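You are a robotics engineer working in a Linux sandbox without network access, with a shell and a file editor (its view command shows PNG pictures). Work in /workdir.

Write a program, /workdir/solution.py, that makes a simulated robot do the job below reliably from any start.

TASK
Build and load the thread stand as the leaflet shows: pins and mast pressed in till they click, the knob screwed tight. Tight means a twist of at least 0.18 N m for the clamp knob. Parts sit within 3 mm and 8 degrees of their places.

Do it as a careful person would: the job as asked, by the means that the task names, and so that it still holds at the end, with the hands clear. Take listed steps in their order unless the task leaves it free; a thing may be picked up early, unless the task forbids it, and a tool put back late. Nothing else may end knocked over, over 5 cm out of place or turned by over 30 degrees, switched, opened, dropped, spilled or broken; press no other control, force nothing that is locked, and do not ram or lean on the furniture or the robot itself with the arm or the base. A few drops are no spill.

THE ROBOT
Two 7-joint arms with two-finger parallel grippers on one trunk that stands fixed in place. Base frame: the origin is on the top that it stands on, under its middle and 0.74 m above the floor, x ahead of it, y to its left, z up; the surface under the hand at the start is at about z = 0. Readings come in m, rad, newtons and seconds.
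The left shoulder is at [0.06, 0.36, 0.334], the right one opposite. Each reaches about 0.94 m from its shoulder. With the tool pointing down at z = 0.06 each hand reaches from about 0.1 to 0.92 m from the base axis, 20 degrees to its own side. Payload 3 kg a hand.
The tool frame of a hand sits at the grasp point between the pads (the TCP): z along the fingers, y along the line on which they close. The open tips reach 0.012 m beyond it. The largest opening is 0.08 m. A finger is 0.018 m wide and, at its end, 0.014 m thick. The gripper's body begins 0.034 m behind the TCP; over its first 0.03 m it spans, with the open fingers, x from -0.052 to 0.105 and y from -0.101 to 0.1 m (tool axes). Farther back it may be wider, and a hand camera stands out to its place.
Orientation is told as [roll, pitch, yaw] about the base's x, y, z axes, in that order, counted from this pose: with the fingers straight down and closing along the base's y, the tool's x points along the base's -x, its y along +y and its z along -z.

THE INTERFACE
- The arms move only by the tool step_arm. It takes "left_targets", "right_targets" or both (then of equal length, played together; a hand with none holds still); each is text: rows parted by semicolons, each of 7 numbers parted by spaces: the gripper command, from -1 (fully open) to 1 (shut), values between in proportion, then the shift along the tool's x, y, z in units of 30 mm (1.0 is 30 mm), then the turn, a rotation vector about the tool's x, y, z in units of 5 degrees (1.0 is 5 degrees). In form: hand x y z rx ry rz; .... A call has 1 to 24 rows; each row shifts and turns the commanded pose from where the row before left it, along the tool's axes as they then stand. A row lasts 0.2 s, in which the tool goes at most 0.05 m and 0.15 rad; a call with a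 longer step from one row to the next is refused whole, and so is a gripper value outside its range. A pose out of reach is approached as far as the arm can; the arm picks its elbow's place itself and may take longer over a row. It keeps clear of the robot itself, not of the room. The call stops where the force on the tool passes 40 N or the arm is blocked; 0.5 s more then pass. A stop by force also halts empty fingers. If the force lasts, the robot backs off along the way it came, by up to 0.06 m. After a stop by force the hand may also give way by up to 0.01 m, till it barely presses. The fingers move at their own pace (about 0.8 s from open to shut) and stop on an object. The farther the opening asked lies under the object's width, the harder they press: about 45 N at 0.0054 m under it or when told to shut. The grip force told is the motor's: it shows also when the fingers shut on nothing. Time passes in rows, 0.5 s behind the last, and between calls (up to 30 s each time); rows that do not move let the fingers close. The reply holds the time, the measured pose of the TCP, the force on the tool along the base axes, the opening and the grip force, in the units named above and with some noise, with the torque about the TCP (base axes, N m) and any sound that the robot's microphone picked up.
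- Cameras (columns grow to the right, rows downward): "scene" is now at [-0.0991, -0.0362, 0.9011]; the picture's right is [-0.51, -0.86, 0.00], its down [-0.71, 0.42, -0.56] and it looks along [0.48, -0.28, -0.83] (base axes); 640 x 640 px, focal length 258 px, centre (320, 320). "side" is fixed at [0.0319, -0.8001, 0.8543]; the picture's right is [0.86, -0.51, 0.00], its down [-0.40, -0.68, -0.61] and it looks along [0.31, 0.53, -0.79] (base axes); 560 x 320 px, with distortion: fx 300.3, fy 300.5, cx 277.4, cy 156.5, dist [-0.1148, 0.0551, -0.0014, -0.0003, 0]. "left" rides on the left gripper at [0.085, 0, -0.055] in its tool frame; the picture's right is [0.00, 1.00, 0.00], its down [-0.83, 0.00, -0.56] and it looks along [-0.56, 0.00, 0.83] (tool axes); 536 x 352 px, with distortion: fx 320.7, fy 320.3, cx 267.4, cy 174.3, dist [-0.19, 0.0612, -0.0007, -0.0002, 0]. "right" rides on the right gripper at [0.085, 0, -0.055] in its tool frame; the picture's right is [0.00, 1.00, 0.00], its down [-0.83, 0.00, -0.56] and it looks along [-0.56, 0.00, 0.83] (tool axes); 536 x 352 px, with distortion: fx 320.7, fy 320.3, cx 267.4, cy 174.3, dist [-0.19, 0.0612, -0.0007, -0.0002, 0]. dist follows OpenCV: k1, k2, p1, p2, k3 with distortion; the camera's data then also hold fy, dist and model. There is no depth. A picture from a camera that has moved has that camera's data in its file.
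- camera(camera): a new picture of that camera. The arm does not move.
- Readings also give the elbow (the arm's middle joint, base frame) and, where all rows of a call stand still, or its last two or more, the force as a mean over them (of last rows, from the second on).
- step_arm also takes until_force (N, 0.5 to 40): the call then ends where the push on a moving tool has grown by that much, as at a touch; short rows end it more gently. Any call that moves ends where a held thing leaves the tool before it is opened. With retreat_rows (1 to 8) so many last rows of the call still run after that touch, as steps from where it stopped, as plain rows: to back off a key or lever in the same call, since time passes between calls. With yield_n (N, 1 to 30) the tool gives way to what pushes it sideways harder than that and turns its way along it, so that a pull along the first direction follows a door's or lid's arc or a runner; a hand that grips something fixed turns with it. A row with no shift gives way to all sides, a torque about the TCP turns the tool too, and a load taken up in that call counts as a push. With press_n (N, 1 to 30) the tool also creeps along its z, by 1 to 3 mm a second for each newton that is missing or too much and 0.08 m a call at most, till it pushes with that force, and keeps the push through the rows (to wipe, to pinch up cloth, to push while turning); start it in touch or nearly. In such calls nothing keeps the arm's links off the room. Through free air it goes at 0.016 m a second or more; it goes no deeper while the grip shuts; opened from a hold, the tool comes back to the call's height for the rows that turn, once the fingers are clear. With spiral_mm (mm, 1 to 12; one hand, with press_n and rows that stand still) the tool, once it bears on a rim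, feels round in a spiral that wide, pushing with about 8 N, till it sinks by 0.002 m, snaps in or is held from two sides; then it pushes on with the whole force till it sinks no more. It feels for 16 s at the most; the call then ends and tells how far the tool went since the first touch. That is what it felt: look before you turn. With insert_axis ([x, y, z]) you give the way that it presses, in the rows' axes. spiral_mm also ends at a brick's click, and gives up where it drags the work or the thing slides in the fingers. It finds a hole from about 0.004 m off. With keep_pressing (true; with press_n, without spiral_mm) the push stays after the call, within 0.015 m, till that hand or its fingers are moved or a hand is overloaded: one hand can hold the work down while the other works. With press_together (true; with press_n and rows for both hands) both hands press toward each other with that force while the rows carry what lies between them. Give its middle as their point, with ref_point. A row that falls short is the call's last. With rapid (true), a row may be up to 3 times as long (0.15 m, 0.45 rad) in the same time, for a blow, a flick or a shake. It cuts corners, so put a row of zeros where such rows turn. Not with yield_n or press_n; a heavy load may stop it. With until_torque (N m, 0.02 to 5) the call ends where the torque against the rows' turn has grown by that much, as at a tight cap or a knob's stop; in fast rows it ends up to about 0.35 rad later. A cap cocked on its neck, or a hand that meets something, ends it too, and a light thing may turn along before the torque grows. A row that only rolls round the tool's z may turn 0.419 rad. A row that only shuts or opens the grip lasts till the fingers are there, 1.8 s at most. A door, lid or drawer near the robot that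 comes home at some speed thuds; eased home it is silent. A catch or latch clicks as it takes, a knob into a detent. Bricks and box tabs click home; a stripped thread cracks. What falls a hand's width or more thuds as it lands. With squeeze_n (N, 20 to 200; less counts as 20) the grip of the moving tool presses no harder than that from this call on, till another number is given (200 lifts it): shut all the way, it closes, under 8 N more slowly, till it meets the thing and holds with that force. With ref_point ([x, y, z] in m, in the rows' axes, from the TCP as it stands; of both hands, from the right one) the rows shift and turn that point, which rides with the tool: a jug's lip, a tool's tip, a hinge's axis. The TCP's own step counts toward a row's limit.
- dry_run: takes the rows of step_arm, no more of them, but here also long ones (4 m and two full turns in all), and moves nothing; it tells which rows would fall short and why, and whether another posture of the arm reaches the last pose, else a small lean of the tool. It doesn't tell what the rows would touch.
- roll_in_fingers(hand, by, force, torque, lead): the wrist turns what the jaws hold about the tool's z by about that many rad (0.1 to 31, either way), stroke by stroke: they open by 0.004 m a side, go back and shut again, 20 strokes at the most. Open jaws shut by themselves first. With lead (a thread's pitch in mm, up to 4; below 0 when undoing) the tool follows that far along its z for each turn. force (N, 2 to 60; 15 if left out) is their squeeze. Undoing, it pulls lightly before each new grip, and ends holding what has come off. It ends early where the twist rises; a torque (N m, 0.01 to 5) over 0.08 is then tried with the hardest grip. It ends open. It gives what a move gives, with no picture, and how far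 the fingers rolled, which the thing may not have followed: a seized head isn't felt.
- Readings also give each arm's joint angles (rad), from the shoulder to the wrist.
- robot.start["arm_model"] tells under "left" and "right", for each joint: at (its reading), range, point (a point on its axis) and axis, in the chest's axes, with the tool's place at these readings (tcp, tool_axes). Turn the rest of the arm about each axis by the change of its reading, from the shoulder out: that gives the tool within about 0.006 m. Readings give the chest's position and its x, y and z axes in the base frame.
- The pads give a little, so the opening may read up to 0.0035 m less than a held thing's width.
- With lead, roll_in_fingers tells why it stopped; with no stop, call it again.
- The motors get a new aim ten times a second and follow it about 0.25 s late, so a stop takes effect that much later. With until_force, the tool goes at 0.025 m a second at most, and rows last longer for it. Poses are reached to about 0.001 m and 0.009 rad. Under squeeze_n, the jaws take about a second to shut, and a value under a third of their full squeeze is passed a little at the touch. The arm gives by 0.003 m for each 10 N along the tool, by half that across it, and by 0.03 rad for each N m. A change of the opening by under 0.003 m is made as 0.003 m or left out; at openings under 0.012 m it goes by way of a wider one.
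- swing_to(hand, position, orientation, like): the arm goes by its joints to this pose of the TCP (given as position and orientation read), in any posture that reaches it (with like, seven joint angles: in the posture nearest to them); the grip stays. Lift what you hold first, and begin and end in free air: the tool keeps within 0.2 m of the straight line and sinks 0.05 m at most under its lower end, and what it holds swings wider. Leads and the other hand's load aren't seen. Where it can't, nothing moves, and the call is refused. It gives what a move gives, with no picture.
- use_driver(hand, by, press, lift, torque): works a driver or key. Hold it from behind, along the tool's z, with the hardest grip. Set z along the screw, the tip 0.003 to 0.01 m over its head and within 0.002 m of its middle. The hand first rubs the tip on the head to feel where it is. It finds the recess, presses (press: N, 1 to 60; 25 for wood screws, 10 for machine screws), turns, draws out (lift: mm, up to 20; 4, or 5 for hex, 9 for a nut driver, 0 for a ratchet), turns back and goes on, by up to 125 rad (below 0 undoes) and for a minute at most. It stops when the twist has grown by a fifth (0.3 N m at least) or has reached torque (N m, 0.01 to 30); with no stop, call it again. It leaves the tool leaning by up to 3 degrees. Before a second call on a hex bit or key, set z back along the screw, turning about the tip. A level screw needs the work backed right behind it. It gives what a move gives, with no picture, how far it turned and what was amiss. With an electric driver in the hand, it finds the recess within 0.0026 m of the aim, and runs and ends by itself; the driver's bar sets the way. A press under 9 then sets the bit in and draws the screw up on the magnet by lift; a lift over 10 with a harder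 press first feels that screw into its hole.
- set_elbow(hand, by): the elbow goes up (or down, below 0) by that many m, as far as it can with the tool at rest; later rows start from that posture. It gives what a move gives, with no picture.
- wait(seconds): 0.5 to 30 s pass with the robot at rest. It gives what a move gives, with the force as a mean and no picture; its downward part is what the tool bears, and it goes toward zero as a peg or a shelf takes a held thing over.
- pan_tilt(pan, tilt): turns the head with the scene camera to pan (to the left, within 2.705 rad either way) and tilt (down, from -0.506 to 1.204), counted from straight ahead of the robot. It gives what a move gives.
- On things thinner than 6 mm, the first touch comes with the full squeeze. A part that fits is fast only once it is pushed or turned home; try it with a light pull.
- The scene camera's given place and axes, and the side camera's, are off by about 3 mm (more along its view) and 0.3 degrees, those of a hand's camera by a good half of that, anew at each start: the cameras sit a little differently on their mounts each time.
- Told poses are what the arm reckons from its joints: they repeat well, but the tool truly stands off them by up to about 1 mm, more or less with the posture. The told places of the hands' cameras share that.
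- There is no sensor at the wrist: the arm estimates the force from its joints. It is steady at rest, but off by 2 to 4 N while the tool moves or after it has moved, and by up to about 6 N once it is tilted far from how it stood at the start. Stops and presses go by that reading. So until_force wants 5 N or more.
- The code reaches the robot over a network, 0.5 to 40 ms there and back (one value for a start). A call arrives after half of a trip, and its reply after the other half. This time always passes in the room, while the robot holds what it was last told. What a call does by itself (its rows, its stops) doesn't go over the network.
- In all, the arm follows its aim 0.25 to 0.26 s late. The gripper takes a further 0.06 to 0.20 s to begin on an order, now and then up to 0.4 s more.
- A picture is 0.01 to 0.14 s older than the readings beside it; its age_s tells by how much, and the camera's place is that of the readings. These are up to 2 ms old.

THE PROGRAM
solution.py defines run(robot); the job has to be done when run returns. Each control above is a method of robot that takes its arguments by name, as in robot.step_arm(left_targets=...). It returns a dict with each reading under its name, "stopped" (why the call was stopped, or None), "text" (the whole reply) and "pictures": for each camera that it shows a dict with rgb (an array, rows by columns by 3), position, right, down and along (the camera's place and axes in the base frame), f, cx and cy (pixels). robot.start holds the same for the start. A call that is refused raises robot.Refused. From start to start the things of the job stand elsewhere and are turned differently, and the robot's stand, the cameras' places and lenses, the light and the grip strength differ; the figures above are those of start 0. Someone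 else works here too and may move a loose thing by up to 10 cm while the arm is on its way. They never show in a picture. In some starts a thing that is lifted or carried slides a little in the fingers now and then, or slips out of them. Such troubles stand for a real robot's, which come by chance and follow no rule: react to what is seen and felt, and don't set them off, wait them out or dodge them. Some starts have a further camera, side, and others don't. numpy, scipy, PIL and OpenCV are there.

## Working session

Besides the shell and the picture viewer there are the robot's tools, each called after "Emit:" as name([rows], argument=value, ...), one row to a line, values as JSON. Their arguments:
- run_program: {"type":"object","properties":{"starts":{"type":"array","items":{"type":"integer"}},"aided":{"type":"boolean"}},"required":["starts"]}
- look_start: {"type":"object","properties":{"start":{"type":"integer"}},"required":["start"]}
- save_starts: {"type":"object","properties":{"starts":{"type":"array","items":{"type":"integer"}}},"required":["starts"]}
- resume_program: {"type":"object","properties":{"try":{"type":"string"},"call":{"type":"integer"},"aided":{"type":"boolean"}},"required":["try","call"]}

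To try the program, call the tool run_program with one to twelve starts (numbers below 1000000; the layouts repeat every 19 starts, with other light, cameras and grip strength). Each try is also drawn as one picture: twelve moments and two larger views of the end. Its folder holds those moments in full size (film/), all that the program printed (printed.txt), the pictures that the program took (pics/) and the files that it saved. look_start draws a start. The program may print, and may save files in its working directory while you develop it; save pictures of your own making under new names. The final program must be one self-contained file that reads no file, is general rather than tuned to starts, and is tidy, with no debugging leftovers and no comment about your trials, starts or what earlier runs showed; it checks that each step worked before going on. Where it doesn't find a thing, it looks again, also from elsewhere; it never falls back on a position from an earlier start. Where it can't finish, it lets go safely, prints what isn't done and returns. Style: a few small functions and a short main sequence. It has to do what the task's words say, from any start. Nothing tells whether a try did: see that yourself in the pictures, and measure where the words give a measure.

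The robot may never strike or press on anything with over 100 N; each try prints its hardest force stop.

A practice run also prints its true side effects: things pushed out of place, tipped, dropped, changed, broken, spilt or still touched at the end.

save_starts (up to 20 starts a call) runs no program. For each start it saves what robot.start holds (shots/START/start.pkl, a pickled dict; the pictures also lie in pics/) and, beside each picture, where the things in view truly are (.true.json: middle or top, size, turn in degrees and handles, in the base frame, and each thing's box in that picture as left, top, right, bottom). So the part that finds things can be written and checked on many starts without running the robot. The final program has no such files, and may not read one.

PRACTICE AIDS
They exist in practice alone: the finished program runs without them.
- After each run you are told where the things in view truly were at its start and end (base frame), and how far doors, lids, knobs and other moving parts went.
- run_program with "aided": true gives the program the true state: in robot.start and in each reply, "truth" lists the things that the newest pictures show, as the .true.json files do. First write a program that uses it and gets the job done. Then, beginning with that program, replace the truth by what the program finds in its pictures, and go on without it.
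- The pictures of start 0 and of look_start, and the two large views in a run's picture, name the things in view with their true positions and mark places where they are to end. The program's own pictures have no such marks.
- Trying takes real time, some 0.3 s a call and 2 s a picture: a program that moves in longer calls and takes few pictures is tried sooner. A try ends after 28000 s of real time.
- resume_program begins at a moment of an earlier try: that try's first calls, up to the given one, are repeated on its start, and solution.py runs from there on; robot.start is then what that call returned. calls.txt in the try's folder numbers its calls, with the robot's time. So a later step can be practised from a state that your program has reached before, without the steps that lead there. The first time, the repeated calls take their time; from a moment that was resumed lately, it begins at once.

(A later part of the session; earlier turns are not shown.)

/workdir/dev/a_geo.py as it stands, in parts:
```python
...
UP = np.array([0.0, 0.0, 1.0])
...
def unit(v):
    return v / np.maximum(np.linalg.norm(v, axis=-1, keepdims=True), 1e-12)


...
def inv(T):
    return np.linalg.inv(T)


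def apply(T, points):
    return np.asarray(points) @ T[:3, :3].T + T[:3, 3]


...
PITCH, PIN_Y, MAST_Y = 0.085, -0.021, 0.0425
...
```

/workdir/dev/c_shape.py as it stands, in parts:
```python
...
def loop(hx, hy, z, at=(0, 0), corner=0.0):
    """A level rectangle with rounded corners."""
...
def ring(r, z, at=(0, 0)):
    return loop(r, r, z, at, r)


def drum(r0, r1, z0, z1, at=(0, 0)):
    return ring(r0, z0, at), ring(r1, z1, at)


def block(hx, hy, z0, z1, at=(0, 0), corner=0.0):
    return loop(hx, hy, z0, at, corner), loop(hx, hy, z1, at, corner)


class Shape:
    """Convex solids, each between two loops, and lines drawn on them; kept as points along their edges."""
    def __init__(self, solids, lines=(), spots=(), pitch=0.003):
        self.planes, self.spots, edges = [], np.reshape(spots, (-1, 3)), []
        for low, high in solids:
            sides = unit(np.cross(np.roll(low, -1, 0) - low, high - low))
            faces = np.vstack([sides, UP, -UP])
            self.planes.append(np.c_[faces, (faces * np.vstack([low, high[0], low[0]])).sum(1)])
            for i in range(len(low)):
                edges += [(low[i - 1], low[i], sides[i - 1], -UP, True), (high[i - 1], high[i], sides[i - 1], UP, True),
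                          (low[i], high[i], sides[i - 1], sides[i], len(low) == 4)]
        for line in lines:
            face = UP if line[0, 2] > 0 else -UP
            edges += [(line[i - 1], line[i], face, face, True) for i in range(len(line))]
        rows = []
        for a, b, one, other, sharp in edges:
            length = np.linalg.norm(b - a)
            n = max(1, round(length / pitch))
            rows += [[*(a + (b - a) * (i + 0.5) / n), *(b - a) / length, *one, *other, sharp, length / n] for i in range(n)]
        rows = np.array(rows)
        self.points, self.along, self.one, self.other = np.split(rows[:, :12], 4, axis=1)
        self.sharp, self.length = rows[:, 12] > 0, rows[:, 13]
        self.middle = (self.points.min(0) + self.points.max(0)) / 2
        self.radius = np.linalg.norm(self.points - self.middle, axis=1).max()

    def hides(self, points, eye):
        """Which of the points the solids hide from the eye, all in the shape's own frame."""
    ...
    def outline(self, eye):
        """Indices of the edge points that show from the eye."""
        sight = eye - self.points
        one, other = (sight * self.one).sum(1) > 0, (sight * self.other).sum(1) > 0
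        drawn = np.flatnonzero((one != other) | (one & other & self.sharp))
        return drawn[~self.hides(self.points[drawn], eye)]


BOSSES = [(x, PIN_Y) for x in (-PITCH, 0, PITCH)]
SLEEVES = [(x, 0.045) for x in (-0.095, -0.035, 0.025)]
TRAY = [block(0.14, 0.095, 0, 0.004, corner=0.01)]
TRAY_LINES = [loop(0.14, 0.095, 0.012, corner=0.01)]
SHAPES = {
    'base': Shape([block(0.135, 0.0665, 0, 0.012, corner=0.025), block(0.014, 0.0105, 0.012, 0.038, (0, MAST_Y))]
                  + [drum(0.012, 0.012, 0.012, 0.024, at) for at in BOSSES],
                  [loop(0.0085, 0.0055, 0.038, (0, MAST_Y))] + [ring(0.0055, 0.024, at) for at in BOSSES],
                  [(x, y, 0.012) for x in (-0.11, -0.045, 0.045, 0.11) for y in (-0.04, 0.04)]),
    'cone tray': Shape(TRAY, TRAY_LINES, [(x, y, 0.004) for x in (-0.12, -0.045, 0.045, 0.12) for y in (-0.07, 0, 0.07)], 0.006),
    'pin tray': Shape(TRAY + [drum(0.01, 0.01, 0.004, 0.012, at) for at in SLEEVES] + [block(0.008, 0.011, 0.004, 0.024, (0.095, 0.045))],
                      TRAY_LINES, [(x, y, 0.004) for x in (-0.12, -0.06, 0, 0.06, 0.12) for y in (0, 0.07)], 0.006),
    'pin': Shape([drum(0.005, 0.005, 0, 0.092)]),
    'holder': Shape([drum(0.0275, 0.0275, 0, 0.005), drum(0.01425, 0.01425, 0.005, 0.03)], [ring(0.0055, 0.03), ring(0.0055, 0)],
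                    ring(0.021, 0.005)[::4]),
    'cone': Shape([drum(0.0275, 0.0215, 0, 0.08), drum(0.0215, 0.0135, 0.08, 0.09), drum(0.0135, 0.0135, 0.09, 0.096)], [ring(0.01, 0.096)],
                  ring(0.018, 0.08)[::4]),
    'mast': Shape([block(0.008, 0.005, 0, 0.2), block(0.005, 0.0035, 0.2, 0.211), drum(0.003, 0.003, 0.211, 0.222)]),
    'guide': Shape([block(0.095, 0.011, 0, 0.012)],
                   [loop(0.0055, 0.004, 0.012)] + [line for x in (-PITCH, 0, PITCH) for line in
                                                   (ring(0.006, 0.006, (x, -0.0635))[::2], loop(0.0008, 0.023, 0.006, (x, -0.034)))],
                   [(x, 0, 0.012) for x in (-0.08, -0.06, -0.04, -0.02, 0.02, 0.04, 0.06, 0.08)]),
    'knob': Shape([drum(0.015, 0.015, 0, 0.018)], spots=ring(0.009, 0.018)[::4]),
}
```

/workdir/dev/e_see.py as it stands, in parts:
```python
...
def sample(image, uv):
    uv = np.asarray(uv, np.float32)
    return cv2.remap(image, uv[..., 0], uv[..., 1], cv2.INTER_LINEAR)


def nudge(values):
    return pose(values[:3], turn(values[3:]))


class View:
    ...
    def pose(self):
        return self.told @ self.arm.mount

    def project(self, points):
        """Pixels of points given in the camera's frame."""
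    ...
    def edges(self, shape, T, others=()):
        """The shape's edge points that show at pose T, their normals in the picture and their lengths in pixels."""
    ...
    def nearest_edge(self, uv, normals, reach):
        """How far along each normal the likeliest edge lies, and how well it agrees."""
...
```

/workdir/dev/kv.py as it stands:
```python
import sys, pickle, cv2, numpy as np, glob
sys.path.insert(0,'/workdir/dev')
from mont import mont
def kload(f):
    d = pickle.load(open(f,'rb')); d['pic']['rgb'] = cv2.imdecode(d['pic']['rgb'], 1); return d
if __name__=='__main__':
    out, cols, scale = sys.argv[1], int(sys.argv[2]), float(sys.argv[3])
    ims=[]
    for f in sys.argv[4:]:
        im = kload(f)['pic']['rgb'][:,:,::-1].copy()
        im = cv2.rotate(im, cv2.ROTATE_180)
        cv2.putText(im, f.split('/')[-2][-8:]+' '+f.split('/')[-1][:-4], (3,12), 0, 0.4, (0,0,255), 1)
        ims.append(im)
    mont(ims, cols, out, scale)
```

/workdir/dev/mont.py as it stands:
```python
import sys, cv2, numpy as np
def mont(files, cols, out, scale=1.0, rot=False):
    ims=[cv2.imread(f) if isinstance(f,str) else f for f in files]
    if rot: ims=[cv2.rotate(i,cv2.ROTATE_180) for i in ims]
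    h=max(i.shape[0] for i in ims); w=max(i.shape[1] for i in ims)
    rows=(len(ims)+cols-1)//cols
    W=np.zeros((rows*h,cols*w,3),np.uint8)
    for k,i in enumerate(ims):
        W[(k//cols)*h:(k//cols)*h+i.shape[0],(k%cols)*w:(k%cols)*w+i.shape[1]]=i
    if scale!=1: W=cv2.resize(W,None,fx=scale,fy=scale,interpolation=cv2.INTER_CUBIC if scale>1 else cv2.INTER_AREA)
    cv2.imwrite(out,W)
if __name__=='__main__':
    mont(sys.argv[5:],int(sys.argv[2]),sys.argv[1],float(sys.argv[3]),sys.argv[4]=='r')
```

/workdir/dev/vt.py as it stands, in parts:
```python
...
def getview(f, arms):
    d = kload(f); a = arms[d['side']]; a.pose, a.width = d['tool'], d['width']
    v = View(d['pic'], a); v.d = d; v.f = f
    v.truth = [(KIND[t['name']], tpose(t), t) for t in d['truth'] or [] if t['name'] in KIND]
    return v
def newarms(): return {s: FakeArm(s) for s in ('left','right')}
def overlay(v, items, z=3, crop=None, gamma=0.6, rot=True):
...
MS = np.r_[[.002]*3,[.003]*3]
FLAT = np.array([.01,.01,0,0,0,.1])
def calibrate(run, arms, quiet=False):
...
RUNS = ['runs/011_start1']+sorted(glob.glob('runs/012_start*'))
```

View /workdir/v/a.png

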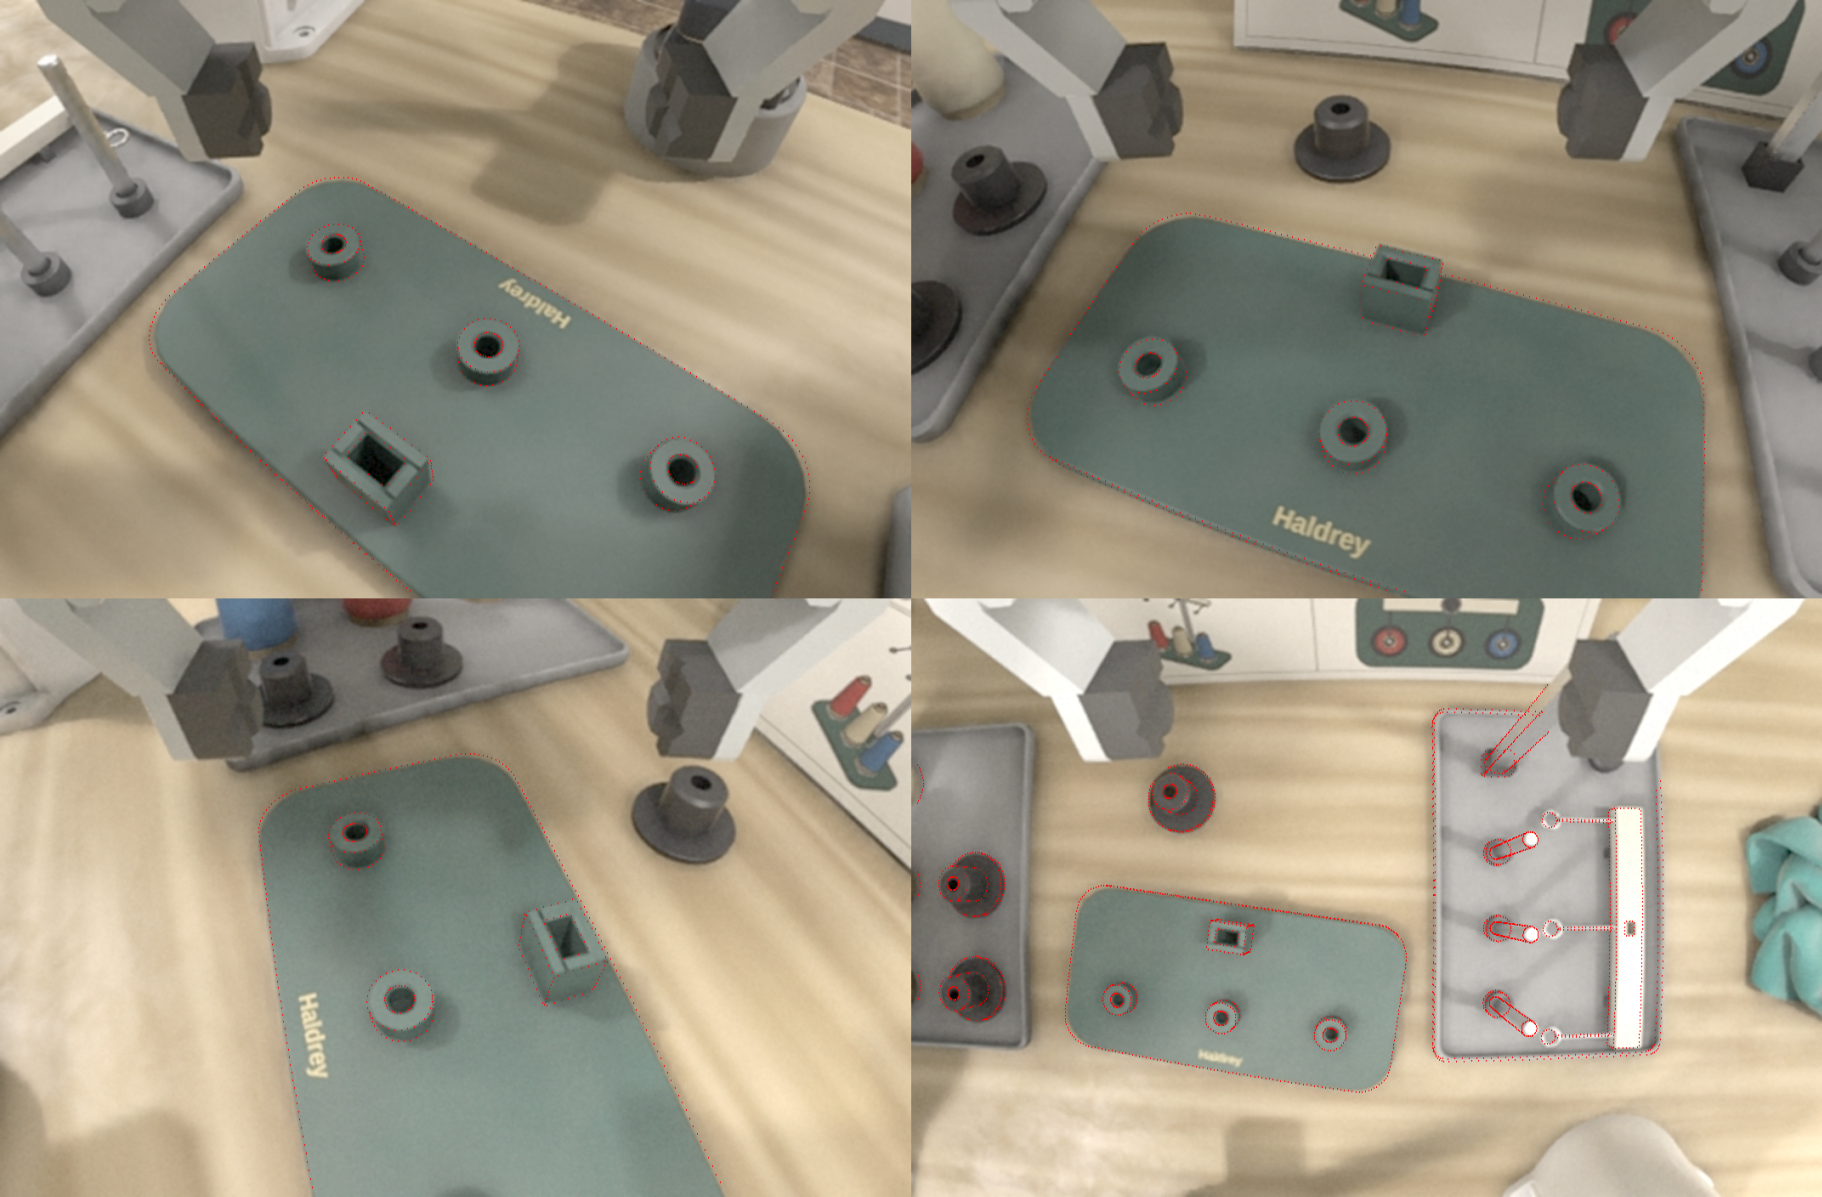

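```bash
cd /workdir && cat > dev/dims.py <<'EOF'
from vt import *
def tune(build, dims, groups, slack, mslack=0, iters=(3,2,2,1.5,1.5,1,1,1), dsig=0.002):
    """groups: list of dict(views, T, others). joint GN over dims + per-group params"""
    names=list(dims); d0=np.array([dims[k] for k in names]); d=d0.copy()
    scale=np.r_[slack,np.broadcast_to(mslack,6)]; free=np.flatnonzero(scale); nf=len(free)
    X=np.zeros((len(groups),12))
    for reach in iters:
        sh=build(**dict(zip(names,d))); dP=[]
        for k in range(len(d)):
            e=d.copy(); e[k]+=1e-7; s2=build(**dict(zip(names,e)))
            if s2.points.shape!=sh.points.shape:
                e[k]-=2e-7; s2=build(**dict(zip(names,e))); dP.append((sh.points-s2.points)/1e-7)
            else: dP.append((s2.points-sh.points)/1e-7)
        N=len(d)+nf*len(groups); A=np.eye(N); b=np.r_[-(d-d0)/dsig, -X[:,free].ravel()]; tot=sh_=0
        for g,G in enumerate(groups):
            ab=pose(G['T'][:3,3])
            def M(v,x): return inv(v.pose@nudge(x[6:]*scale[6:]))@ab@nudge(x[:6]*scale[:6])@inv(ab)@G['T']
            G['fit']=T=ab@nudge(X[g,:6]*scale[:6])@inv(ab)@G['T']
            for v in G['views']:
                eye=v.pose[:3,3]; i=sh.outline(apply(inv(T),eye))
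                for o,w in G.get('others',()): i=i[~o.hides(apply(inv(w)@T,sh.points[i]),apply(inv(w),eye))]
                if not len(i): continue
                P=sh.points[i]; m=M(v,X[g]); uv=v.project(apply(m,P)); al=(v.project(apply(m,P+1e-4*sh.along[i]))-uv)/1e-4
                n=unit(al)[:,::-1]*[1,-1]; L=np.linalg.norm(al,axis=1)*sh.length[i]*(sample(v.free,uv[None])[0]>.99)
                off,mer=v.nearest_edge(uv,n,reach)
                J=np.column_stack([((v.project(apply(m,P+q[i]*1e-5))-uv)*n).sum(1)/1e-5*dsig for q in dP]+[((v.project(apply(M(v,X[g]+.01*np.eye(12)[k]),P))-uv)*n).sum(1)/.01 for k in free])
                idx=np.r_[np.arange(len(d)), len(d)+g*nf+np.arange(nf)]
                W=J.T*mer*np.minimum(L,3)/4; A[np.ix_(idx,idx)]+=W@J; b[idx]+=W@off; tot+=L@mer; sh_+=L.sum()
        s=np.linalg.solve(A,b); d+=s[:len(d)]*dsig; X[:,free]+=s[len(d):].reshape(len(groups),nf)
    print('score %.3f'%(tot/sh_), {k:round(float(x),4) for k,x in zip(names,d)})
    return dict(zip(names,d)), X*scale
EOF
cat > dev/t2.py <<'EOF'
from dims import *
groups=[]
for run in RUNS:
    arms=newarms(); vs=[getview(f, arms) for f in sorted(glob.glob(run+'/k*_calib.pkl')+glob.glob(run+'/k*_survey.pkl'))]
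    B0=[T for v in vs for k,T,t in v.truth if k=='base'][0]
    for a in arms.values(): groups.append(dict(views=[v for v in vs if v.arm is a],T=B0))
def build(hx,hy,c,z0,z1,br,bz,hr,sx,sy,sz,ix,iy,py,my,pitch):
    B=[(x,py) for x in (-pitch,0,pitch)]
    return Shape([block(hx,hy,z0,z1,corner=c), block(sx,sy,z1,sz,(0,my))]+[drum(br,br,z1,bz,at) for at in B],[loop(ix,iy,sz,(0,my))]+[ring(hr,bz,at) for at in B])
d,X=tune(build,dict(hx=.134,hy=.066,c=.025,z0=.001,z1=.012,br=.012,bz=.024,hr=.0055,sx=.014,sy=.0105,sz=.038,ix=.0085,iy=.0055,py=-.021,my=.0425,pitch=.085),groups,FLAT,MS,iters=(5,4,3,2,2,1.5,1.5,1,1,1))
print((X[:,[0,1,5,6,7,8,9,10,11]]*1e3).round(1)); print((X.mean(0)*1e3).round(2),(X.std(0)*1e3).round(2))
EOF
python3 dev/t2.py
```

```text
score 0.721 {'hx': 0.1346, 'hy': 0.0663, 'c': 0.0309, 'z0': 0.0016, 'z1': 0.0108, 'br': 0.0117, 'bz': 0.023, 'hr': 0.0052, 'sx': 0.0133, 'sy': 0.0103, 'sz': 0.0372, 'ix': 0.0082, 'iy': 0.0052, 'py': -0.0196, 'my': 0.0434, 'pitch': 0.0849}
[[-0.7  0.2  9.1 -0.5 -0.1 -0.4 -0.5  5.7 -1.9]
 [-0.4  0.2  6.7  0.   0.2 -1.  -0.1  2.9 -2.8]
 [-1.   0.3  2.8  0.2 -1.1 -0.5 -0.6  1.9  0.2]
 [-0.5  0.3  1.9  0.8 -0.4 -0.6  0.7 -1.8 -0.7]
 [-0.4 -0.1 -3.4 -1.8  0.6 -2.8  1.2  5.7 -0.2]
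 [-0.9  0.  -2.2  0.1  1.1 -0.8 -0.9  0.6  0.6]
 [ 0.   0.5 -5.6  0.6 -0.9  1.6  0.6  4.7 -1.1]
 [-0.1  0.4 -8.1  1.3  1.   0.1  0.6  1.9 -5.8]
 [-0.6 -0.7  3.7  0.9 -1.1  2.6 -1.5  1.9 -2.3]
 [-0.3 -0.8  5.2 -2.8 -0.7 -2.  -2.3 -1.7 -4. ]
 [ 0.4 -1.   3.2 -0.8  0.5  0.7 -4.6  2.7 -4.4]
 [ 0.8 -1.   2.3 -0.1 -0.1 -2.6  1.4  2.7  6.4]
 [-0.2 -0.3  2.9  0.4 -0.8 -5.   0.1  1.5 -3.6]
 [-0.4 -0.4  1.7 -0.3  0.1 -2.1 -3.  -0.   1.3]]
[-0.3  -0.18  0.    0.    0.    1.44 -0.15 -0.11 -0.91 -0.63  2.04 -1.32] [0.44 0.52 0.   0.   0.   4.56 1.05 0.72 1.85 1.64 2.25 2.92]
```

```bash
cd /workdir && sed -i 's/^PITCH, PIN_Y, MAST_Y = .*/PITCH, PIN_Y, MAST_Y = 0.085, -0.0198, 0.0435/' dev/a_geo.py && python3 - <<'EOF'
import re
s=open('dev/c_shape.py').read()
s=s.replace("block(0.135, 0.0665, 0, 0.012, corner=0.025), block(0.014, 0.0105, 0.012, 0.038, (0, MAST_Y))","block(0.1344, 0.0662, 0.002, 0.0113, corner=0.031), block(0.0133, 0.0103, 0.0113, 0.0377, (0, MAST_Y))")
s=s.replace("drum(0.012, 0.012, 0.012, 0.024, at)","drum(0.0117, 0.0117, 0.0113, 0.0235, at)")
s=s.replace("[loop(0.0085, 0.0055, 0.038, (0, MAST_Y))] + [ring(0.0055, 0.024, at)","[loop(0.0082, 0.0052, 0.0377, (0, MAST_Y))] + [ring(0.0052, 0.0235, at)")
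open('dev/c_shape.py','w').write(s)
EOF
cat >> dev/vt.py <<'EOF'
def allviews(run):
    arms=newarms(); calibrate(run,arms,True)
    return [getview(f,arms) for f in sorted(glob.glob(run+'/k*.pkl'))]
def groups_of(kind, vs, maxd=0.5):
    out={}
    for v in vs:
        tag=v.f.split('_',2)[-1][:-4]
        for k,T,t in v.truth:
            if k!=kind or np.linalg.norm(T[:3,3]-v.pose[:3,3])>maxd: continue
            if ('up_' in v.f or 'over_' in v.f) and np.linalg.norm(T[:2,3]-v.tool[:2,3])<0.05 and kind in v.f: continue
            key=(t['name'],)+tuple(np.round(T[:3,3]/0.004+.37).astype(int))
            out.setdefault(key,dict(views=[],T=T,t=t,others=[(SHAPES[k2],T2) for k2,T2,t2 in v.truth if t2 is not t and k2 in SHAPES]))['views'].append(v)
    return list(out.values())
EOF
cat > dev/t3.py <<'EOF'
from dims import *
ims=[]
for run,pat in (('runs/012_start100','k038*'),('runs/012_start105','k*pre_cone*'),('runs/012_start100','k026*'),('runs/012_start100','k013*'),('runs/012_start100','k050*'),('runs/012_start100','k054*'),('runs/012_start102','k*pre_guide*'),('runs/012_start102','k*done_mast*'),('runs/012_start102','k*over_guide*')):
    arms=newarms(); calibrate(run,arms,True)
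    v=getview(sorted(glob.glob(run+'/'+pat))[0],arms)
    ims.append(overlay(v,[(SHAPES[k],T) for k,T,t in v.truth if k in SHAPES],z=2)[:,200:-200])
mont(ims,3,'v/a.png',0.9)
EOF
python3 dev/t3.py
```

```text
(no output)
```

View /workdir/v/a.png

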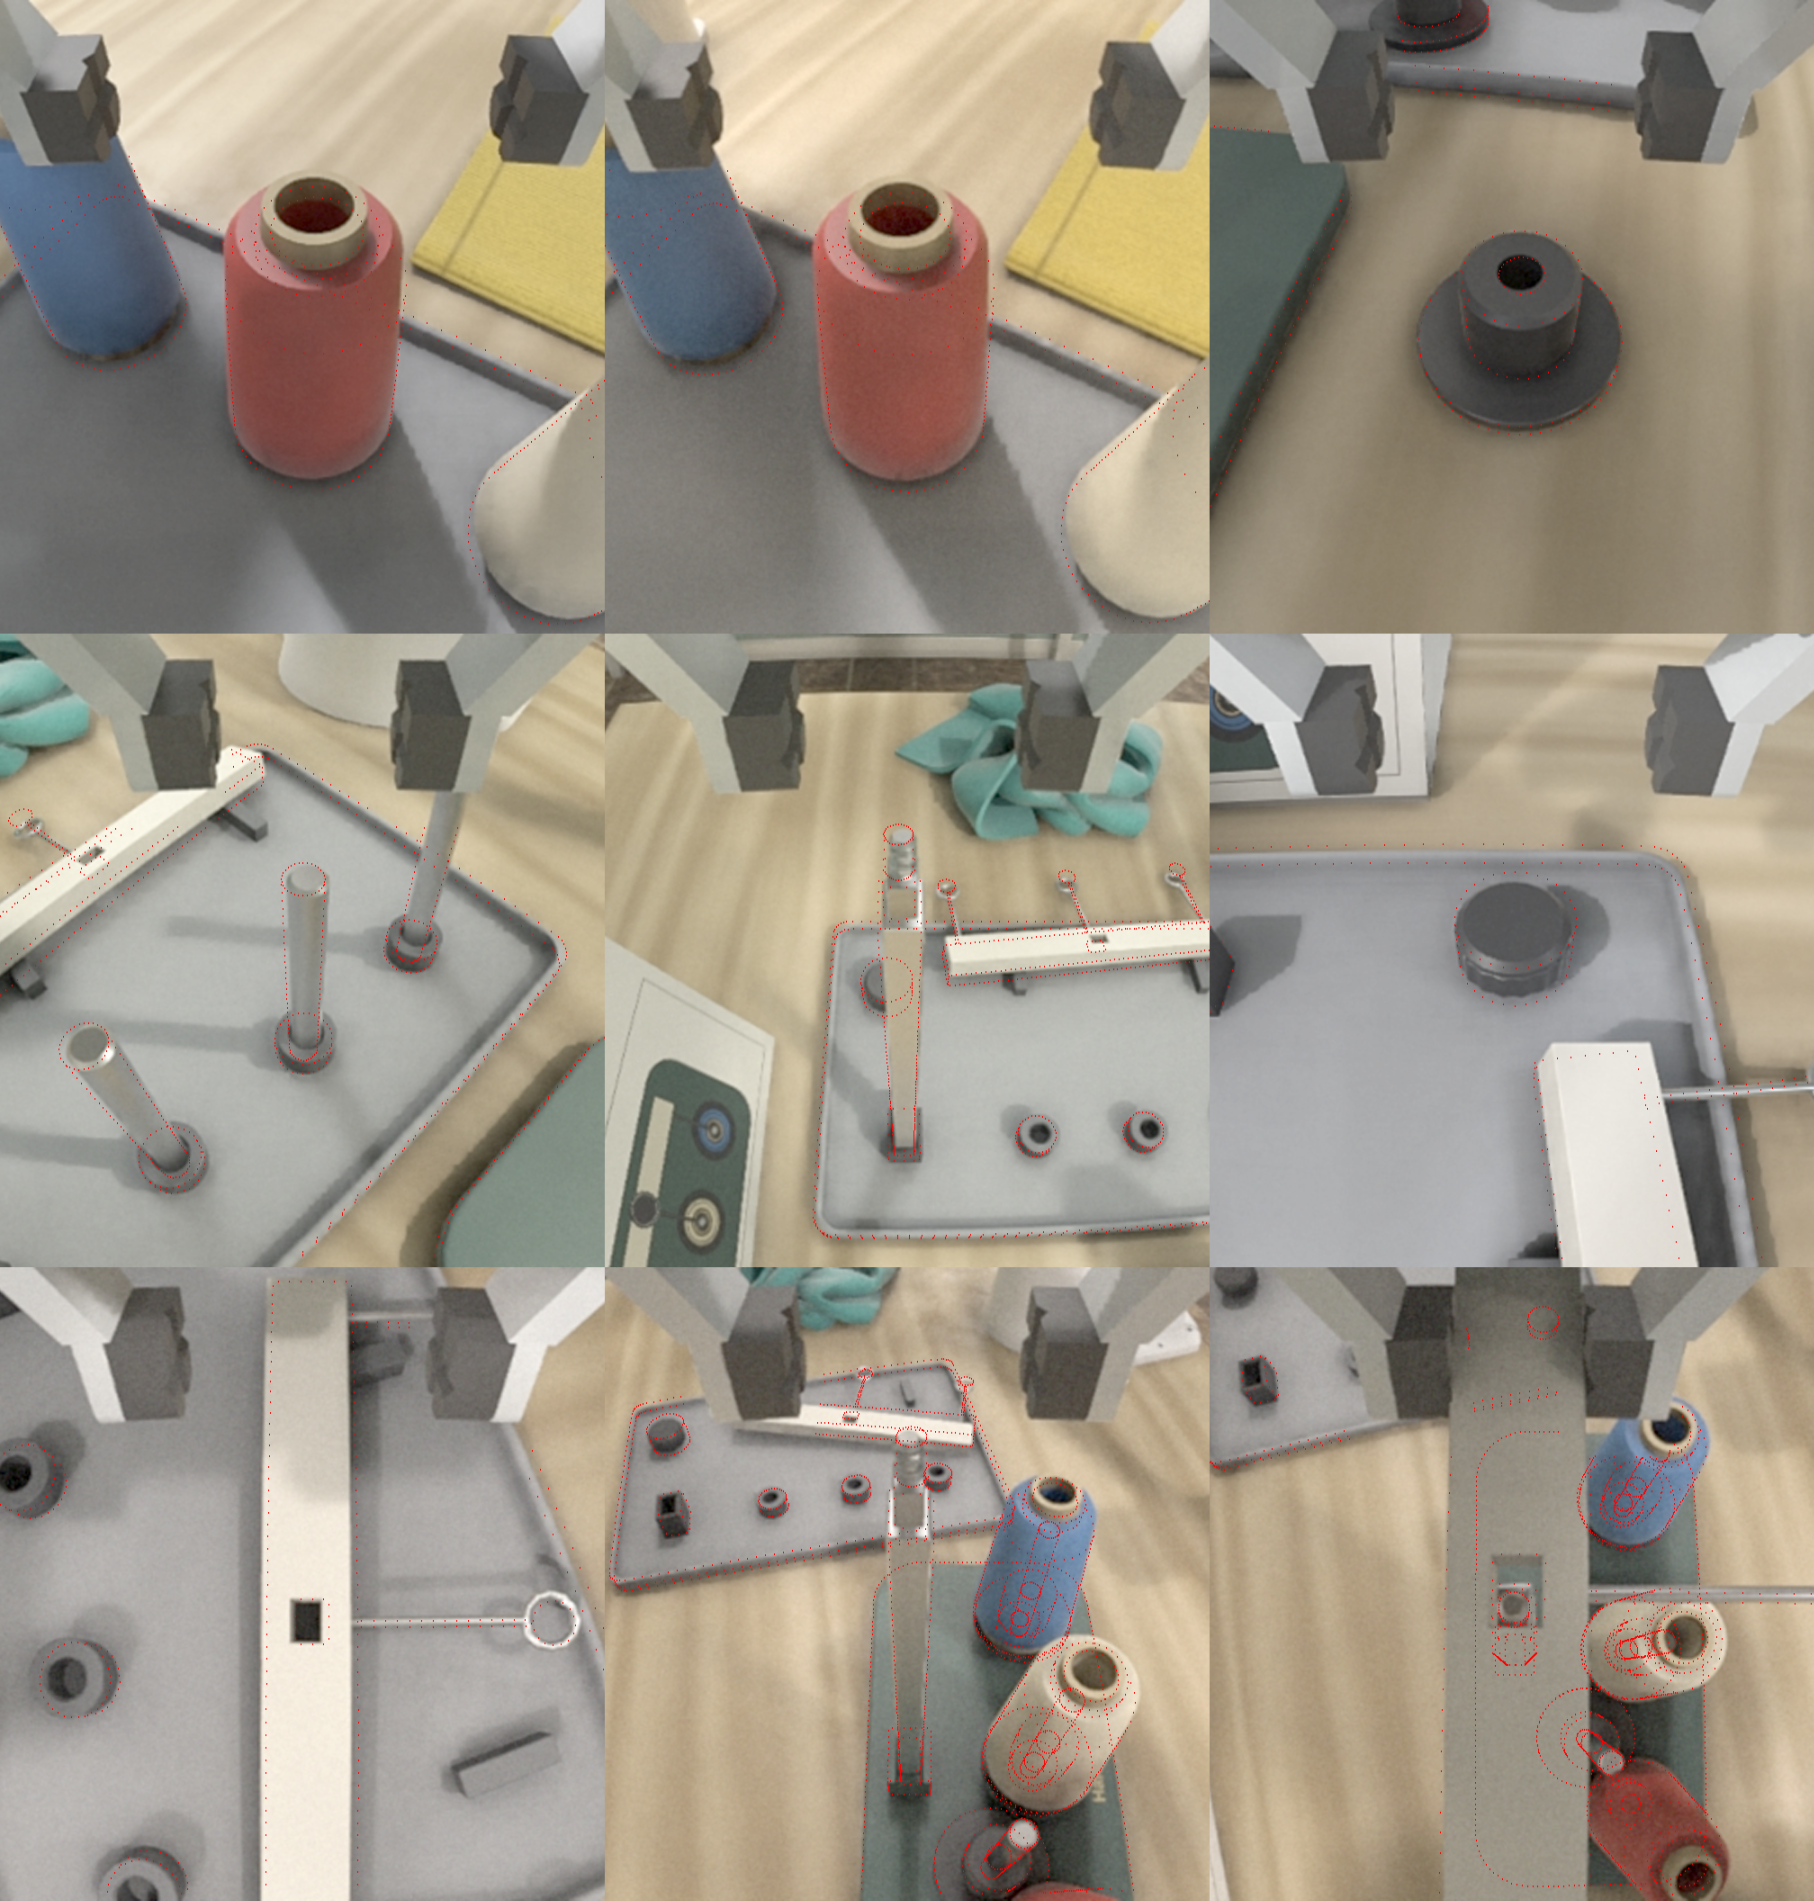

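```bash
cd /workdir && cat > dev/t4.py <<'EOF'
from dims import *
G={k:[] for k in SHAPES}
for run in RUNS[1:]:
    vs=[v for v in allviews(run) if any(s in v.f for s in ('pre_','done_')) or (('survey' in v.f or 'calib' in v.f) and run[-1] in '025')]
    for k in G: G[k]+=groups_of(k,vs,0.3 if k not in ('pin tray','cone tray','guide') else .5)
    for v in vs: v.d=None; v.picture['rgb']=None
def rep(X): print('   pose mean',(X.mean(0)[:6]*1e3).round(1),'sd',(X.std(0)[:6]*1e3).round(1),len(X))
S=np.array([.002,.002,0,0,0,0]); S5=np.array([.002,.002,0,.02,.02,0])
low=lambda k,z=.006:[g for g in G[k] if g['T'][2,3]<z]
rep(tune(lambda r,t,h0,h1,z,b: Shape([drum(r,r,0,t),drum(h0,h1,t,z)],[ring(b,z)]),dict(r=.0275,t=.005,h0=.0145,h1=.014,z=.03,b=.0055),low('holder'),S)[1])
rep(tune(lambda r0,z0,r1,z1,r2,z2,r3,z3,b: Shape([drum(r0,r1,z0,z1),drum(r1,r2,z1,z2),drum(r3,r3,z2,z3)],[ring(b,z3)]),dict(r0=.0275,z0=.003,r1=.0215,z1=.08,r2=.0175,z2=.087,r3=.0135,z3=.096,b=.01),low('cone'),S)[1])
rep(tune(lambda r,z,r1,z1: Shape([drum(r,r,0,z)],[ring(r1,z1)]),dict(r=.005,z=.0905,r1=.0035,z1=.092),low('pin'),S5)[1])
rep(tune(lambda r,z: Shape([drum(r,r,0,z)]),dict(r=.005,z=.0905),low('pin'),S5)[1])
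rep(tune(lambda r,z,z0: Shape([drum(r,r,z0,z)]),dict(r=.0145,z=.017,z0=.001),low('knob'),S)[1])
rep(tune(lambda hx,hy,z,tx,ty,tz,r,rz: Shape([block(hx,hy,0,z),block(tx,ty,z,tz),drum(r,r,tz,rz)]),dict(hx=.008,hy=.005,z=.2,tx=.005,ty=.0035,tz=.211,r=.003,rz=.222),G['mast'],np.array([.002,.002,0,.02,.02,.03]))[1])
rep(tune(lambda hx,hy,c,z,ix,iy,ic,iz: Shape([block(hx,hy,0,iz,corner=c)],[loop(hx,hy,z,corner=c),loop(ix,iy,z,corner=ic)]),dict(hx=.139,hy=.094,c=.01,z=.011,ix=.135,iy=.09,ic=.007,iz=.002),G['cone tray']+G['pin tray'],np.array([.002,.002,0,0,0,.02]))[1])
rep(tune(lambda r,z,b,sx,sy,sz,rx,ry,hx,hy,rz,rx2: Shape([drum(r,r,.004,z,at) for at in SLEEVES]+[block(sx,sy,.004,sz,(.095,.045))]+[block(hx,hy,.004,rz,(x,ry)) for x in (rx,rx2)],[ring(b,z,at) for at in SLEEVES]),dict(r=.009,z=.014,b=.0055,sx=.008,sy=.011,sz=.026,rx=-.1,rx2=.02,ry=-.06,hx=.003,hy=.013,rz=.013),G['pin tray'],np.array([.002,.002,0,0,0,.02]),iters=(6,5,4,3,2,2,1.5,1,1),dsig=.004)[1])
rep(tune(lambda hx,hy,z,ix,iy,r,ey,w: Shape([block(hx,hy,0,z)],[loop(ix,iy,z)]+[l for x in (-PITCH,0,PITCH) for l in (ring(r,.006,(x,ey))[::2],loop(w,.022,.006,(x,-.034)))]),dict(hx=.095,hy=.011,z=.012,ix=.0055,iy=.004,r=.0075,ey=-.0635,w=.0012),[g for g in G['guide'] if g['T'][2,3]<.1],np.array([.003,.003,.003,.1,.1,.03]),iters=(5,4,3,2,2,1.5,1,1))[1])
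EOF
time python3 dev/t4.py
```

```text
score 0.578 {'r': 0.0278, 't': 0.0046, 'h0': 0.0147, 'h1': 0.013, 'z': 0.0302, 'b': 0.0054}
   pose mean [-0.2 -0.2  0.   0.   0.   0. ] sd [0.5 0.5 0.  0.  0.  0. ] 18
score 0.260 {'r0': 0.0281, 'z0': 0.0047, 'r1': 0.0212, 'z1': 0.0807, 'r2': 0.0174, 'z2': 0.0878, 'r3': 0.0123, 'z3': 0.0959, 'b': 0.0108}
   pose mean [-0.2  0.   0.   0.   0.   0. ] sd [0.6 0.5 0.  0.  0.  0. ] 18
score 0.583 {'r': 0.0049, 'z': 0.0907, 'r1': 0.0038, 'z1': 0.0924}
   pose mean [-0.1 -0.2  0.   0.5  1.5  0. ] sd [0.7 0.6 0.  3.1 4.3 0. ] 19
score 0.570 {'r': 0.0049, 'z': 0.0907}
   pose mean [-0.1 -0.3  0.  -0.6  1.4  0. ] sd [0.7 0.7 0.  3.8 4.1 0. ] 19
score 0.652 {'r': 0.0143, 'z': 0.0162, 'z0': 0.0051}
   pose mean [0.1 0.2 0.  0.  0.  0. ] sd [0.6 0.5 0.  0.  0.  0. ] 6
score 0.541 {'hx': 0.0078, 'hy': 0.0046, 'z': 0.2, 'tx': 0.005, 'ty': 0.0035, 'tz': 0.211, 'r': 0.003, 'rz': 0.222}
   pose mean [-0.  -0.1  0.  -1.7 -1.4  7.8] sd [ 0.6  0.6  0.   2.2  4.1 21.9] 6
score 0.487 {'hx': 0.139, 'hy': 0.0943, 'c': 0.0098, 'z': 0.0109, 'ix': 0.137, 'iy': 0.0916, 'ic': 0.0106, 'iz': 0.0007}
   pose mean [ 0.1  0.   0.   0.   0.  -0. ] sd [0.4 0.4 0.  0.  0.  1.3] 12
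score 0.613 {'r': 0.0105, 'z': 0.0156, 'b': 0.006, 'sx': 0.0085, 'sy': 0.0116, 'sz': 0.0264, 'rx': -0.0972, 'rx2': 0.0233, 'ry': -0.059, 'hx': 0.0023, 'hy': 0.0149, 'rz': 0.0054}
   pose mean [ 0.  -0.   0.   0.   0.   0.3] sd [0.5 0.5 0.  0.  0.  2.8] 6
score 0.676 {'hx': 0.095, 'hy': 0.0111, 'z': 0.0114, 'ix': 0.0054, 'iy': 0.0039, 'r': 0.0074, 'ey': -0.0636, 'w': 0.0009}
   pose mean [  0.2  -0.5  -0.5 -23.3   0.4   0.4] sd [ 0.8  0.4  1.  43.  31.9  2.4] 6
real	0m42.203s
user	0m40.035s
sys	0m1.627s
```

```bash
cd /workdir && python3 - <<'EOF'
s=open('dev/c_shape.py').read()
i=s.index("BOSSES = ")
s=s[:i]+'''BOSSES = [(x, PIN_Y) for x in (-PITCH, 0, PITCH)]
SLEEVES = [(x, 0.045) for x in (-0.095, -0.035, 0.025)]
FLOOR, RIM = block(0.139, 0.0943, 0.001, 0.004, corner=0.01), loop(0.139, 0.0943, 0.011, corner=0.01)
SHAPES = {
    'base': Shape([block(0.1344, 0.0662, 0.002, 0.0113, corner=0.031), block(0.0133, 0.0103, 0.0113, 0.0377, (0, MAST_Y))]
                  + [drum(0.0117, 0.0117, 0.0113, 0.0235, at) for at in BOSSES],
                  [loop(0.0082, 0.0052, 0.0377, (0, MAST_Y))] + [ring(0.0052, 0.0235, at) for at in BOSSES],
                  [(x, y, 0.012) for x in (-0.11, -0.045, 0.045, 0.11) for y in (-0.04, 0.04)]),
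    'cone tray': Shape([FLOOR], [RIM], [(x, y, 0.004) for x in (-0.12, -0.045, 0.045, 0.12) for y in (-0.07, 0, 0.07)], 0.006),
    'pin tray': Shape([FLOOR, block(0.0085, 0.0116, 0.004, 0.0264, (0.095, 0.045))]
                      + [drum(0.0105, 0.0105, 0.004, 0.0156, at) for at in SLEEVES]
                      + [block(0.003, 0.014, 0.004, 0.013, (x, -0.06)) for x in (-0.095, 0.025)],
                      [RIM], [(x, y, 0.004) for x in (-0.12, -0.06, 0, 0.06, 0.12) for y in (0, 0.07)], 0.006),
    'pin': Shape([drum(0.0049, 0.0049, 0, 0.091)]),
    'holder': Shape([drum(0.0278, 0.0278, 0, 0.0046), drum(0.0147, 0.013, 0.0046, 0.03)],
                    [ring(0.0054, 0.03), ring(0.0054, 0)], ring(0.021, 0.005)[::4]),
    'cone': Shape([drum(0.0281, 0.0207, 0.004, 0.083), drum(0.0133, 0.0133, 0.086, 0.096)],
                  [ring(0.0107, 0.096)], ring(0.022, 0.075)[::4]),
    'mast': Shape([block(0.0078, 0.0047, 0, 0.2), block(0.005, 0.0035, 0.2, 0.211), drum(0.003, 0.003, 0.211, 0.222)]),
    'guide': Shape([block(0.095, 0.0111, 0, 0.0115)],
                   [loop(0.0054, 0.0039, 0.0115)] + [ring(0.0074, 0.006, (x, -0.0635))[::2] for x in (-PITCH, 0, PITCH)]
                   + [loop(0.0009, 0.022, 0.006, (x, -0.034)) for x in (-PITCH, 0, PITCH)],
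                   [(x, 0, 0.012) for x in (-0.08, -0.06, -0.04, -0.02, 0.02, 0.04, 0.06, 0.08)]),
    'knob': Shape([drum(0.0143, 0.0143, 0.003, 0.0165)], spots=ring(0.009, 0.017)[::4]),
}
'''
open('dev/c_shape.py','w').write(s)
EOF
cat > dev/t5.py <<'EOF'
from dims import *
np.set_printoptions(precision=2,suppress=True,linewidth=200)
C={}; S={}
for run in RUNS:
    vs=allviews(run)
    for v in vs:
        far='survey' in v.f
        if not far and 'pre_' not in v.f: continue
        med=np.median(v.image[::4,::4].reshape(-1,3),0)
        for k,T,t in v.truth:
            if k not in SHAPES: continue
            sh=SHAPES[k]; oth=[(SHAPES[k2],T2) for k2,T2,t2 in v.truth if t2 is not t and k2 in SHAPES and 'tray' not in k2]
            if far or (k in v.f and np.linalg.norm(T[:2,3]-v.tool[:2,3])<.06):
                T2,sc,n,_=fit(sh,[v],T,[.002,.002,0,0,0,.02] if k!='guide' else [.003,.003,.003,.1,.1,.03],oth)
                if n>60: S.setdefault((t['name'],far),[]).append([sc,n,1e3*np.linalg.norm(T2[:2,3]-T[:2,3])])
            if not len(sh.spots) or not far: continue
            uv=v.project(apply(inv(v.pose)@T,sh.spots)); ok=(sample(v.free,uv[None])[0]>.99)&~sh.hides(sh.spots,apply(inv(T),v.pose[:3,3]))
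            if ok.sum()>3:
                c=np.median(sample(v.image,uv[None])[0][ok],0); C.setdefault(t['name'],[]).append([np.log(c[0]/c[1]),np.log(c[2]/c[1]),np.log(c[1]/128),np.log(c[1]/med[1])])
        if far: c=med; C.setdefault('median',[]).append([np.log(c[0]/c[1]),np.log(c[2]/c[1]),np.log(c[1]/128),0])
for k,c in C.items(): c=np.array(c); print('%-20s'%k,len(c),c.mean(0),c.std(0),c.min(0),c.max(0))
for k,c in sorted(S.items()): c=np.array(c); print('%-30s'%str(k),len(c),c.mean(0),c.min(0),c.max(0))
EOF
time python3 dev/t5.py
```

```text
thread stand base    24 [-0.15 -0.11 -0.46 -0.42] [0.05 0.04 0.14 0.11] [-0.24 -0.19 -0.82 -0.64] [-0.07 -0.04 -0.17 -0.26]
cone holder          57 [ 0.06 -0.07 -1.37 -1.31] [0.04 0.04 0.29 0.28] [-0.06 -0.15 -2.   -1.89] [ 0.16  0.03 -0.79 -0.77]
red thread cone      14 [ 0.81 -0.18 -0.92 -0.84] [0.19 0.05 0.21 0.11] [ 0.44 -0.26 -1.19 -0.98] [ 1.04 -0.09 -0.46 -0.64]
cream thread cone    9 [ 0.1  -0.21  0.2   0.22] [0.03 0.02 0.14 0.05] [ 0.05 -0.25 -0.06  0.15] [ 0.13 -0.18  0.4   0.32]
blue thread cone     15 [-0.27  0.22 -0.62 -0.54] [0.08 0.09 0.16 0.13] [-0.38  0.03 -0.87 -0.76] [-0.1   0.34 -0.25 -0.35]
cone tray            13 [ 0.04 -0.04 -0.39 -0.33] [0.03 0.03 0.07 0.11] [-0.02 -0.09 -0.5  -0.49] [ 0.09  0.02 -0.27 -0.1 ]
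median               28 [ 0.12 -0.28 -0.06  0.  ] [0.05 0.08 0.14 0.  ] [ 0.03 -0.44 -0.32  0.  ] [ 0.2  -0.15  0.19  0.  ]
thread guide         16 [ 0.05 -0.1   0.5   0.56] [0.03 0.05 0.12 0.06] [-0.   -0.18  0.25  0.42] [ 0.11 -0.02  0.69  0.66]
clamp knob           13 [ 0.05 -0.05 -0.99 -0.93] [0.04 0.05 0.19 0.16] [-0.02 -0.12 -1.31 -1.11] [ 0.08  0.04 -0.68 -0.65]
pin tray             14 [ 0.03 -0.03 -0.    0.04] [0.04 0.04 0.14 0.05] [-0.03 -0.11 -0.32 -0.03] [0.08 0.04 0.17 0.15]
('blue thread cone', False)    7 [  0.31 950.07   1.02] [  0.27 909.7    0.55] [   0.38 1010.97    1.64]
('blue thread cone', True)     15 [  0.49 388.1    2.86] [  0.4 342.4   0.8] [  0.54 408.42   4.56]
('clamp knob', False)          6 [  0.54 297.23   0.7 ] [  0.51 291.03   0.11] [  0.57 299.83   1.34]
('clamp knob', True)           14 [ 0.67 93.49  0.82] [ 0.58 64.08  0.24] [  0.77 104.88   1.79]
('cone holder', False)         20 [  0.61 801.52   0.76] [  0.52 739.12   0.16] [  0.71 909.75   1.39]
('cone holder', True)          64 [  0.71 271.43   0.78] [ 0.59 71.16  0.08] [  0.82 327.15   1.79]
('cone tray', True)            13 [   0.65 1160.62    1.15] [  0.58 982.36   0.31] [   0.74 1344.9     2.67]
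('cream thread cone', False)   7 [  0.3  949.35   1.34] [  0.25 914.03   0.34] [  0.32 979.75   2.15]
('cream thread cone', True)    15 [  0.48 344.74   2.26] [  0.38 111.81   0.98] [  0.58 408.84   3.71]
('guide mast', False)          7 [  0.55 539.31   0.83] [  0.51 434.27   0.25] [  0.59 570.33   1.24]
('guide mast', True)           16 [  0.42 254.89   1.98] [  0.23 122.19   0.61] [  0.57 421.54   4.16]
('pin tray', True)             14 [   0.65 1635.86    0.91] [   0.53 1526.61    0.12] [   0.72 1753.86    2.29]
('red thread cone', False)     7 [  0.33 941.71   1.01] [  0.27 910.17   0.18] [  0.37 980.86   1.87]
('red thread cone', True)      15 [  0.53 367.76   2.36] [  0.47 111.53   0.29] [  0.73 405.81   4.65]
('spool pin', False)           27 [  0.53 228.05   0.82] [ 0.36 93.49  0.14] [  0.66 317.94   1.87]
('spool pin', True)            58 [  0.44 100.24   0.8 ] [ 0.29 61.82  0.2 ] [  0.6  127.44   2.13]
('thread guide', False)        1 [   0.86 1188.39    1.4 ] [   0.86 1188.39    1.4 ] [   0.86 1188.39    1.4 ]
('thread guide', True)         20 [  0.7  675.01   1.61] [  0.48 135.65   0.14] [  0.87 824.73   4.62]
('thread stand base', True)    27 [  0.72 967.21   0.72] [  0.59 252.36   0.09] [   0.89 1254.69    1.9 ]
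real	0m18.441s
user	0m17.969s
sys	0m0.529s
```

```bash
cd /workdir && python3 - <<'EOF'
s=open('dev/c_shape.py').read()
i=s.index("def drum("); j=s.index("        rows = np.array(rows)")
s=s[:i]+'''def lathe(*profile, at=(0, 0)):
    return [ring(r, z, at) for r, z in profile]


def drum(r, z0, z1, at=(0, 0)):
    return lathe((r, z0), (r, z1), at=at)


def block(hx, hy, z0, z1, at=(0, 0), corner=0.0):
    return [loop(hx, hy, z, at, corner) for z in (z0, z1)]


class Shape:
    """Convex solids, each a stack of loops, and lines drawn on them; kept as points along their edges."""

    def __init__(self, solids, lines=(), spots=(), pitch=0.003):
        self.planes, self.spots, edges = [], np.reshape(spots, (-1, 3)), []
        for loops in map(np.array, solids):
            sides = unit(np.cross(np.roll(loops, -1, 1)[:-1] - loops[:-1], loops[1:] - loops[:-1]))
            faces = np.concatenate([0 * sides[:1] - UP, sides, 0 * sides[:1] + UP])
            anchors = np.concatenate([loops[:1], loops])
            self.planes.append(np.unique(np.dstack([faces, (faces * anchors).sum(2)]).reshape(-1, 4).round(9), axis=0))
            for k, i in np.ndindex(loops.shape[:2]):
                edges.append((loops[k, i - 1], loops[k, i], faces[k, i - 1], faces[k + 1, i - 1], False))
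                if k:
                    edges.append((loops[k - 1, i], loops[k, i], faces[k, i - 1], faces[k, i], False))
        for line in lines:
            face = UP if line[0, 2] > 0 else -UP
            edges += [(line[i - 1], line[i], face, face, True) for i in range(len(line))]
        rows = []
        for a, b, one, other, drawn in edges:
            length = np.linalg.norm(b - a)
            n = max(1, round(length / pitch))
            rows += [[*(a + (b - a) * (i + 0.5) / n), *(b - a) / length, *one, *other, drawn or one @ other < 0.4, length / n]
                     for i in range(n)]
'''+s[j:]
s=s.replace("drum(0.0117, 0.0117,","drum(0.0117,").replace("drum(0.0105, 0.0105,","drum(0.0105,").replace("drum(0.0049, 0.0049,","drum(0.0049,").replace("drum(0.0278, 0.0278,","drum(0.0278,")
s=s.replace("drum(0.0147, 0.013, 0.0046, 0.03)","lathe((0.0147, 0.0046), (0.013, 0.03))").replace("drum(0.003, 0.003,","drum(0.003,").replace("drum(0.0143, 0.0143,","drum(0.0143,")
s=s.replace("[drum(0.0281, 0.0207, 0.004, 0.083), drum(0.0133, 0.0133, 0.086, 0.096)]","[lathe((0.024, 0.001), (0.028, 0.008), (0.0212, 0.08), (0.0174, 0.087)), drum(0.0133, 0.087, 0.096)]")
open('dev/c_shape.py','w').write(s)
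EOF
cat > dev/t4.py <<'EOF'
from dims import *
G=[]
for run in RUNS[1:]:
    vs=[v for v in allviews(run) if any(s in v.f for s in ('pre_cone','pre_holder','done_cone','survey'))]
    G+=groups_of('cone',vs,0.55)
    for v in vs: v.d=None
def rep(X): print('   pose mean',(X.mean(0)[:6]*1e3).round(1),'sd',(X.std(0)[:6]*1e3).round(1),len(X))
S=np.array([.002,.002,0,0,0,0])
G=[g for g in G if g['T'][2,3]<.006]
b=lambda ra,za,r0,z0,r1,z1,r2,z2,r3,z3,b: Shape([lathe((ra,za),(r0,z0),(r1,z1),(r2,z2)),drum(r3,z2,z3)],[ring(b,z3)])
d,X=tune(b,dict(ra=.024,za=.001,r0=.028,z0=.008,r1=.0212,z1=.08,r2=.0174,z2=.087,r3=.0133,z3=.096,b=.0107),G,S,iters=(3,3,2,2,2,1.5,1.5,1,1,1)); rep(X)
sh=b(**d)
ims=[overlay(v,[(sh,g['fit'])],z=3,crop=(420,480)) for g in G[:3] for v in g['views'][:4]][:8]
mont(ims,4,'v/a.png',1)
EOF
time python3 dev/t4.py
```

```text
score 0.464 {'ra': 0.021, 'za': -0.0028, 'r0': 0.0277, 'z0': 0.0121, 'r1': 0.0202, 'z1': 0.0892, 'r2': 0.0174, 'z2': 0.0891, 'r3': 0.0118, 'z3': 0.0965, 'b': 0.0119}
   pose mean [-0.2 -0.3  0.   0.   0.   0. ] sd [0.5 0.5 0.  0.  0.  0. ] 18
real	0m15.359s
user	0m14.967s
sys	0m0.522s
```

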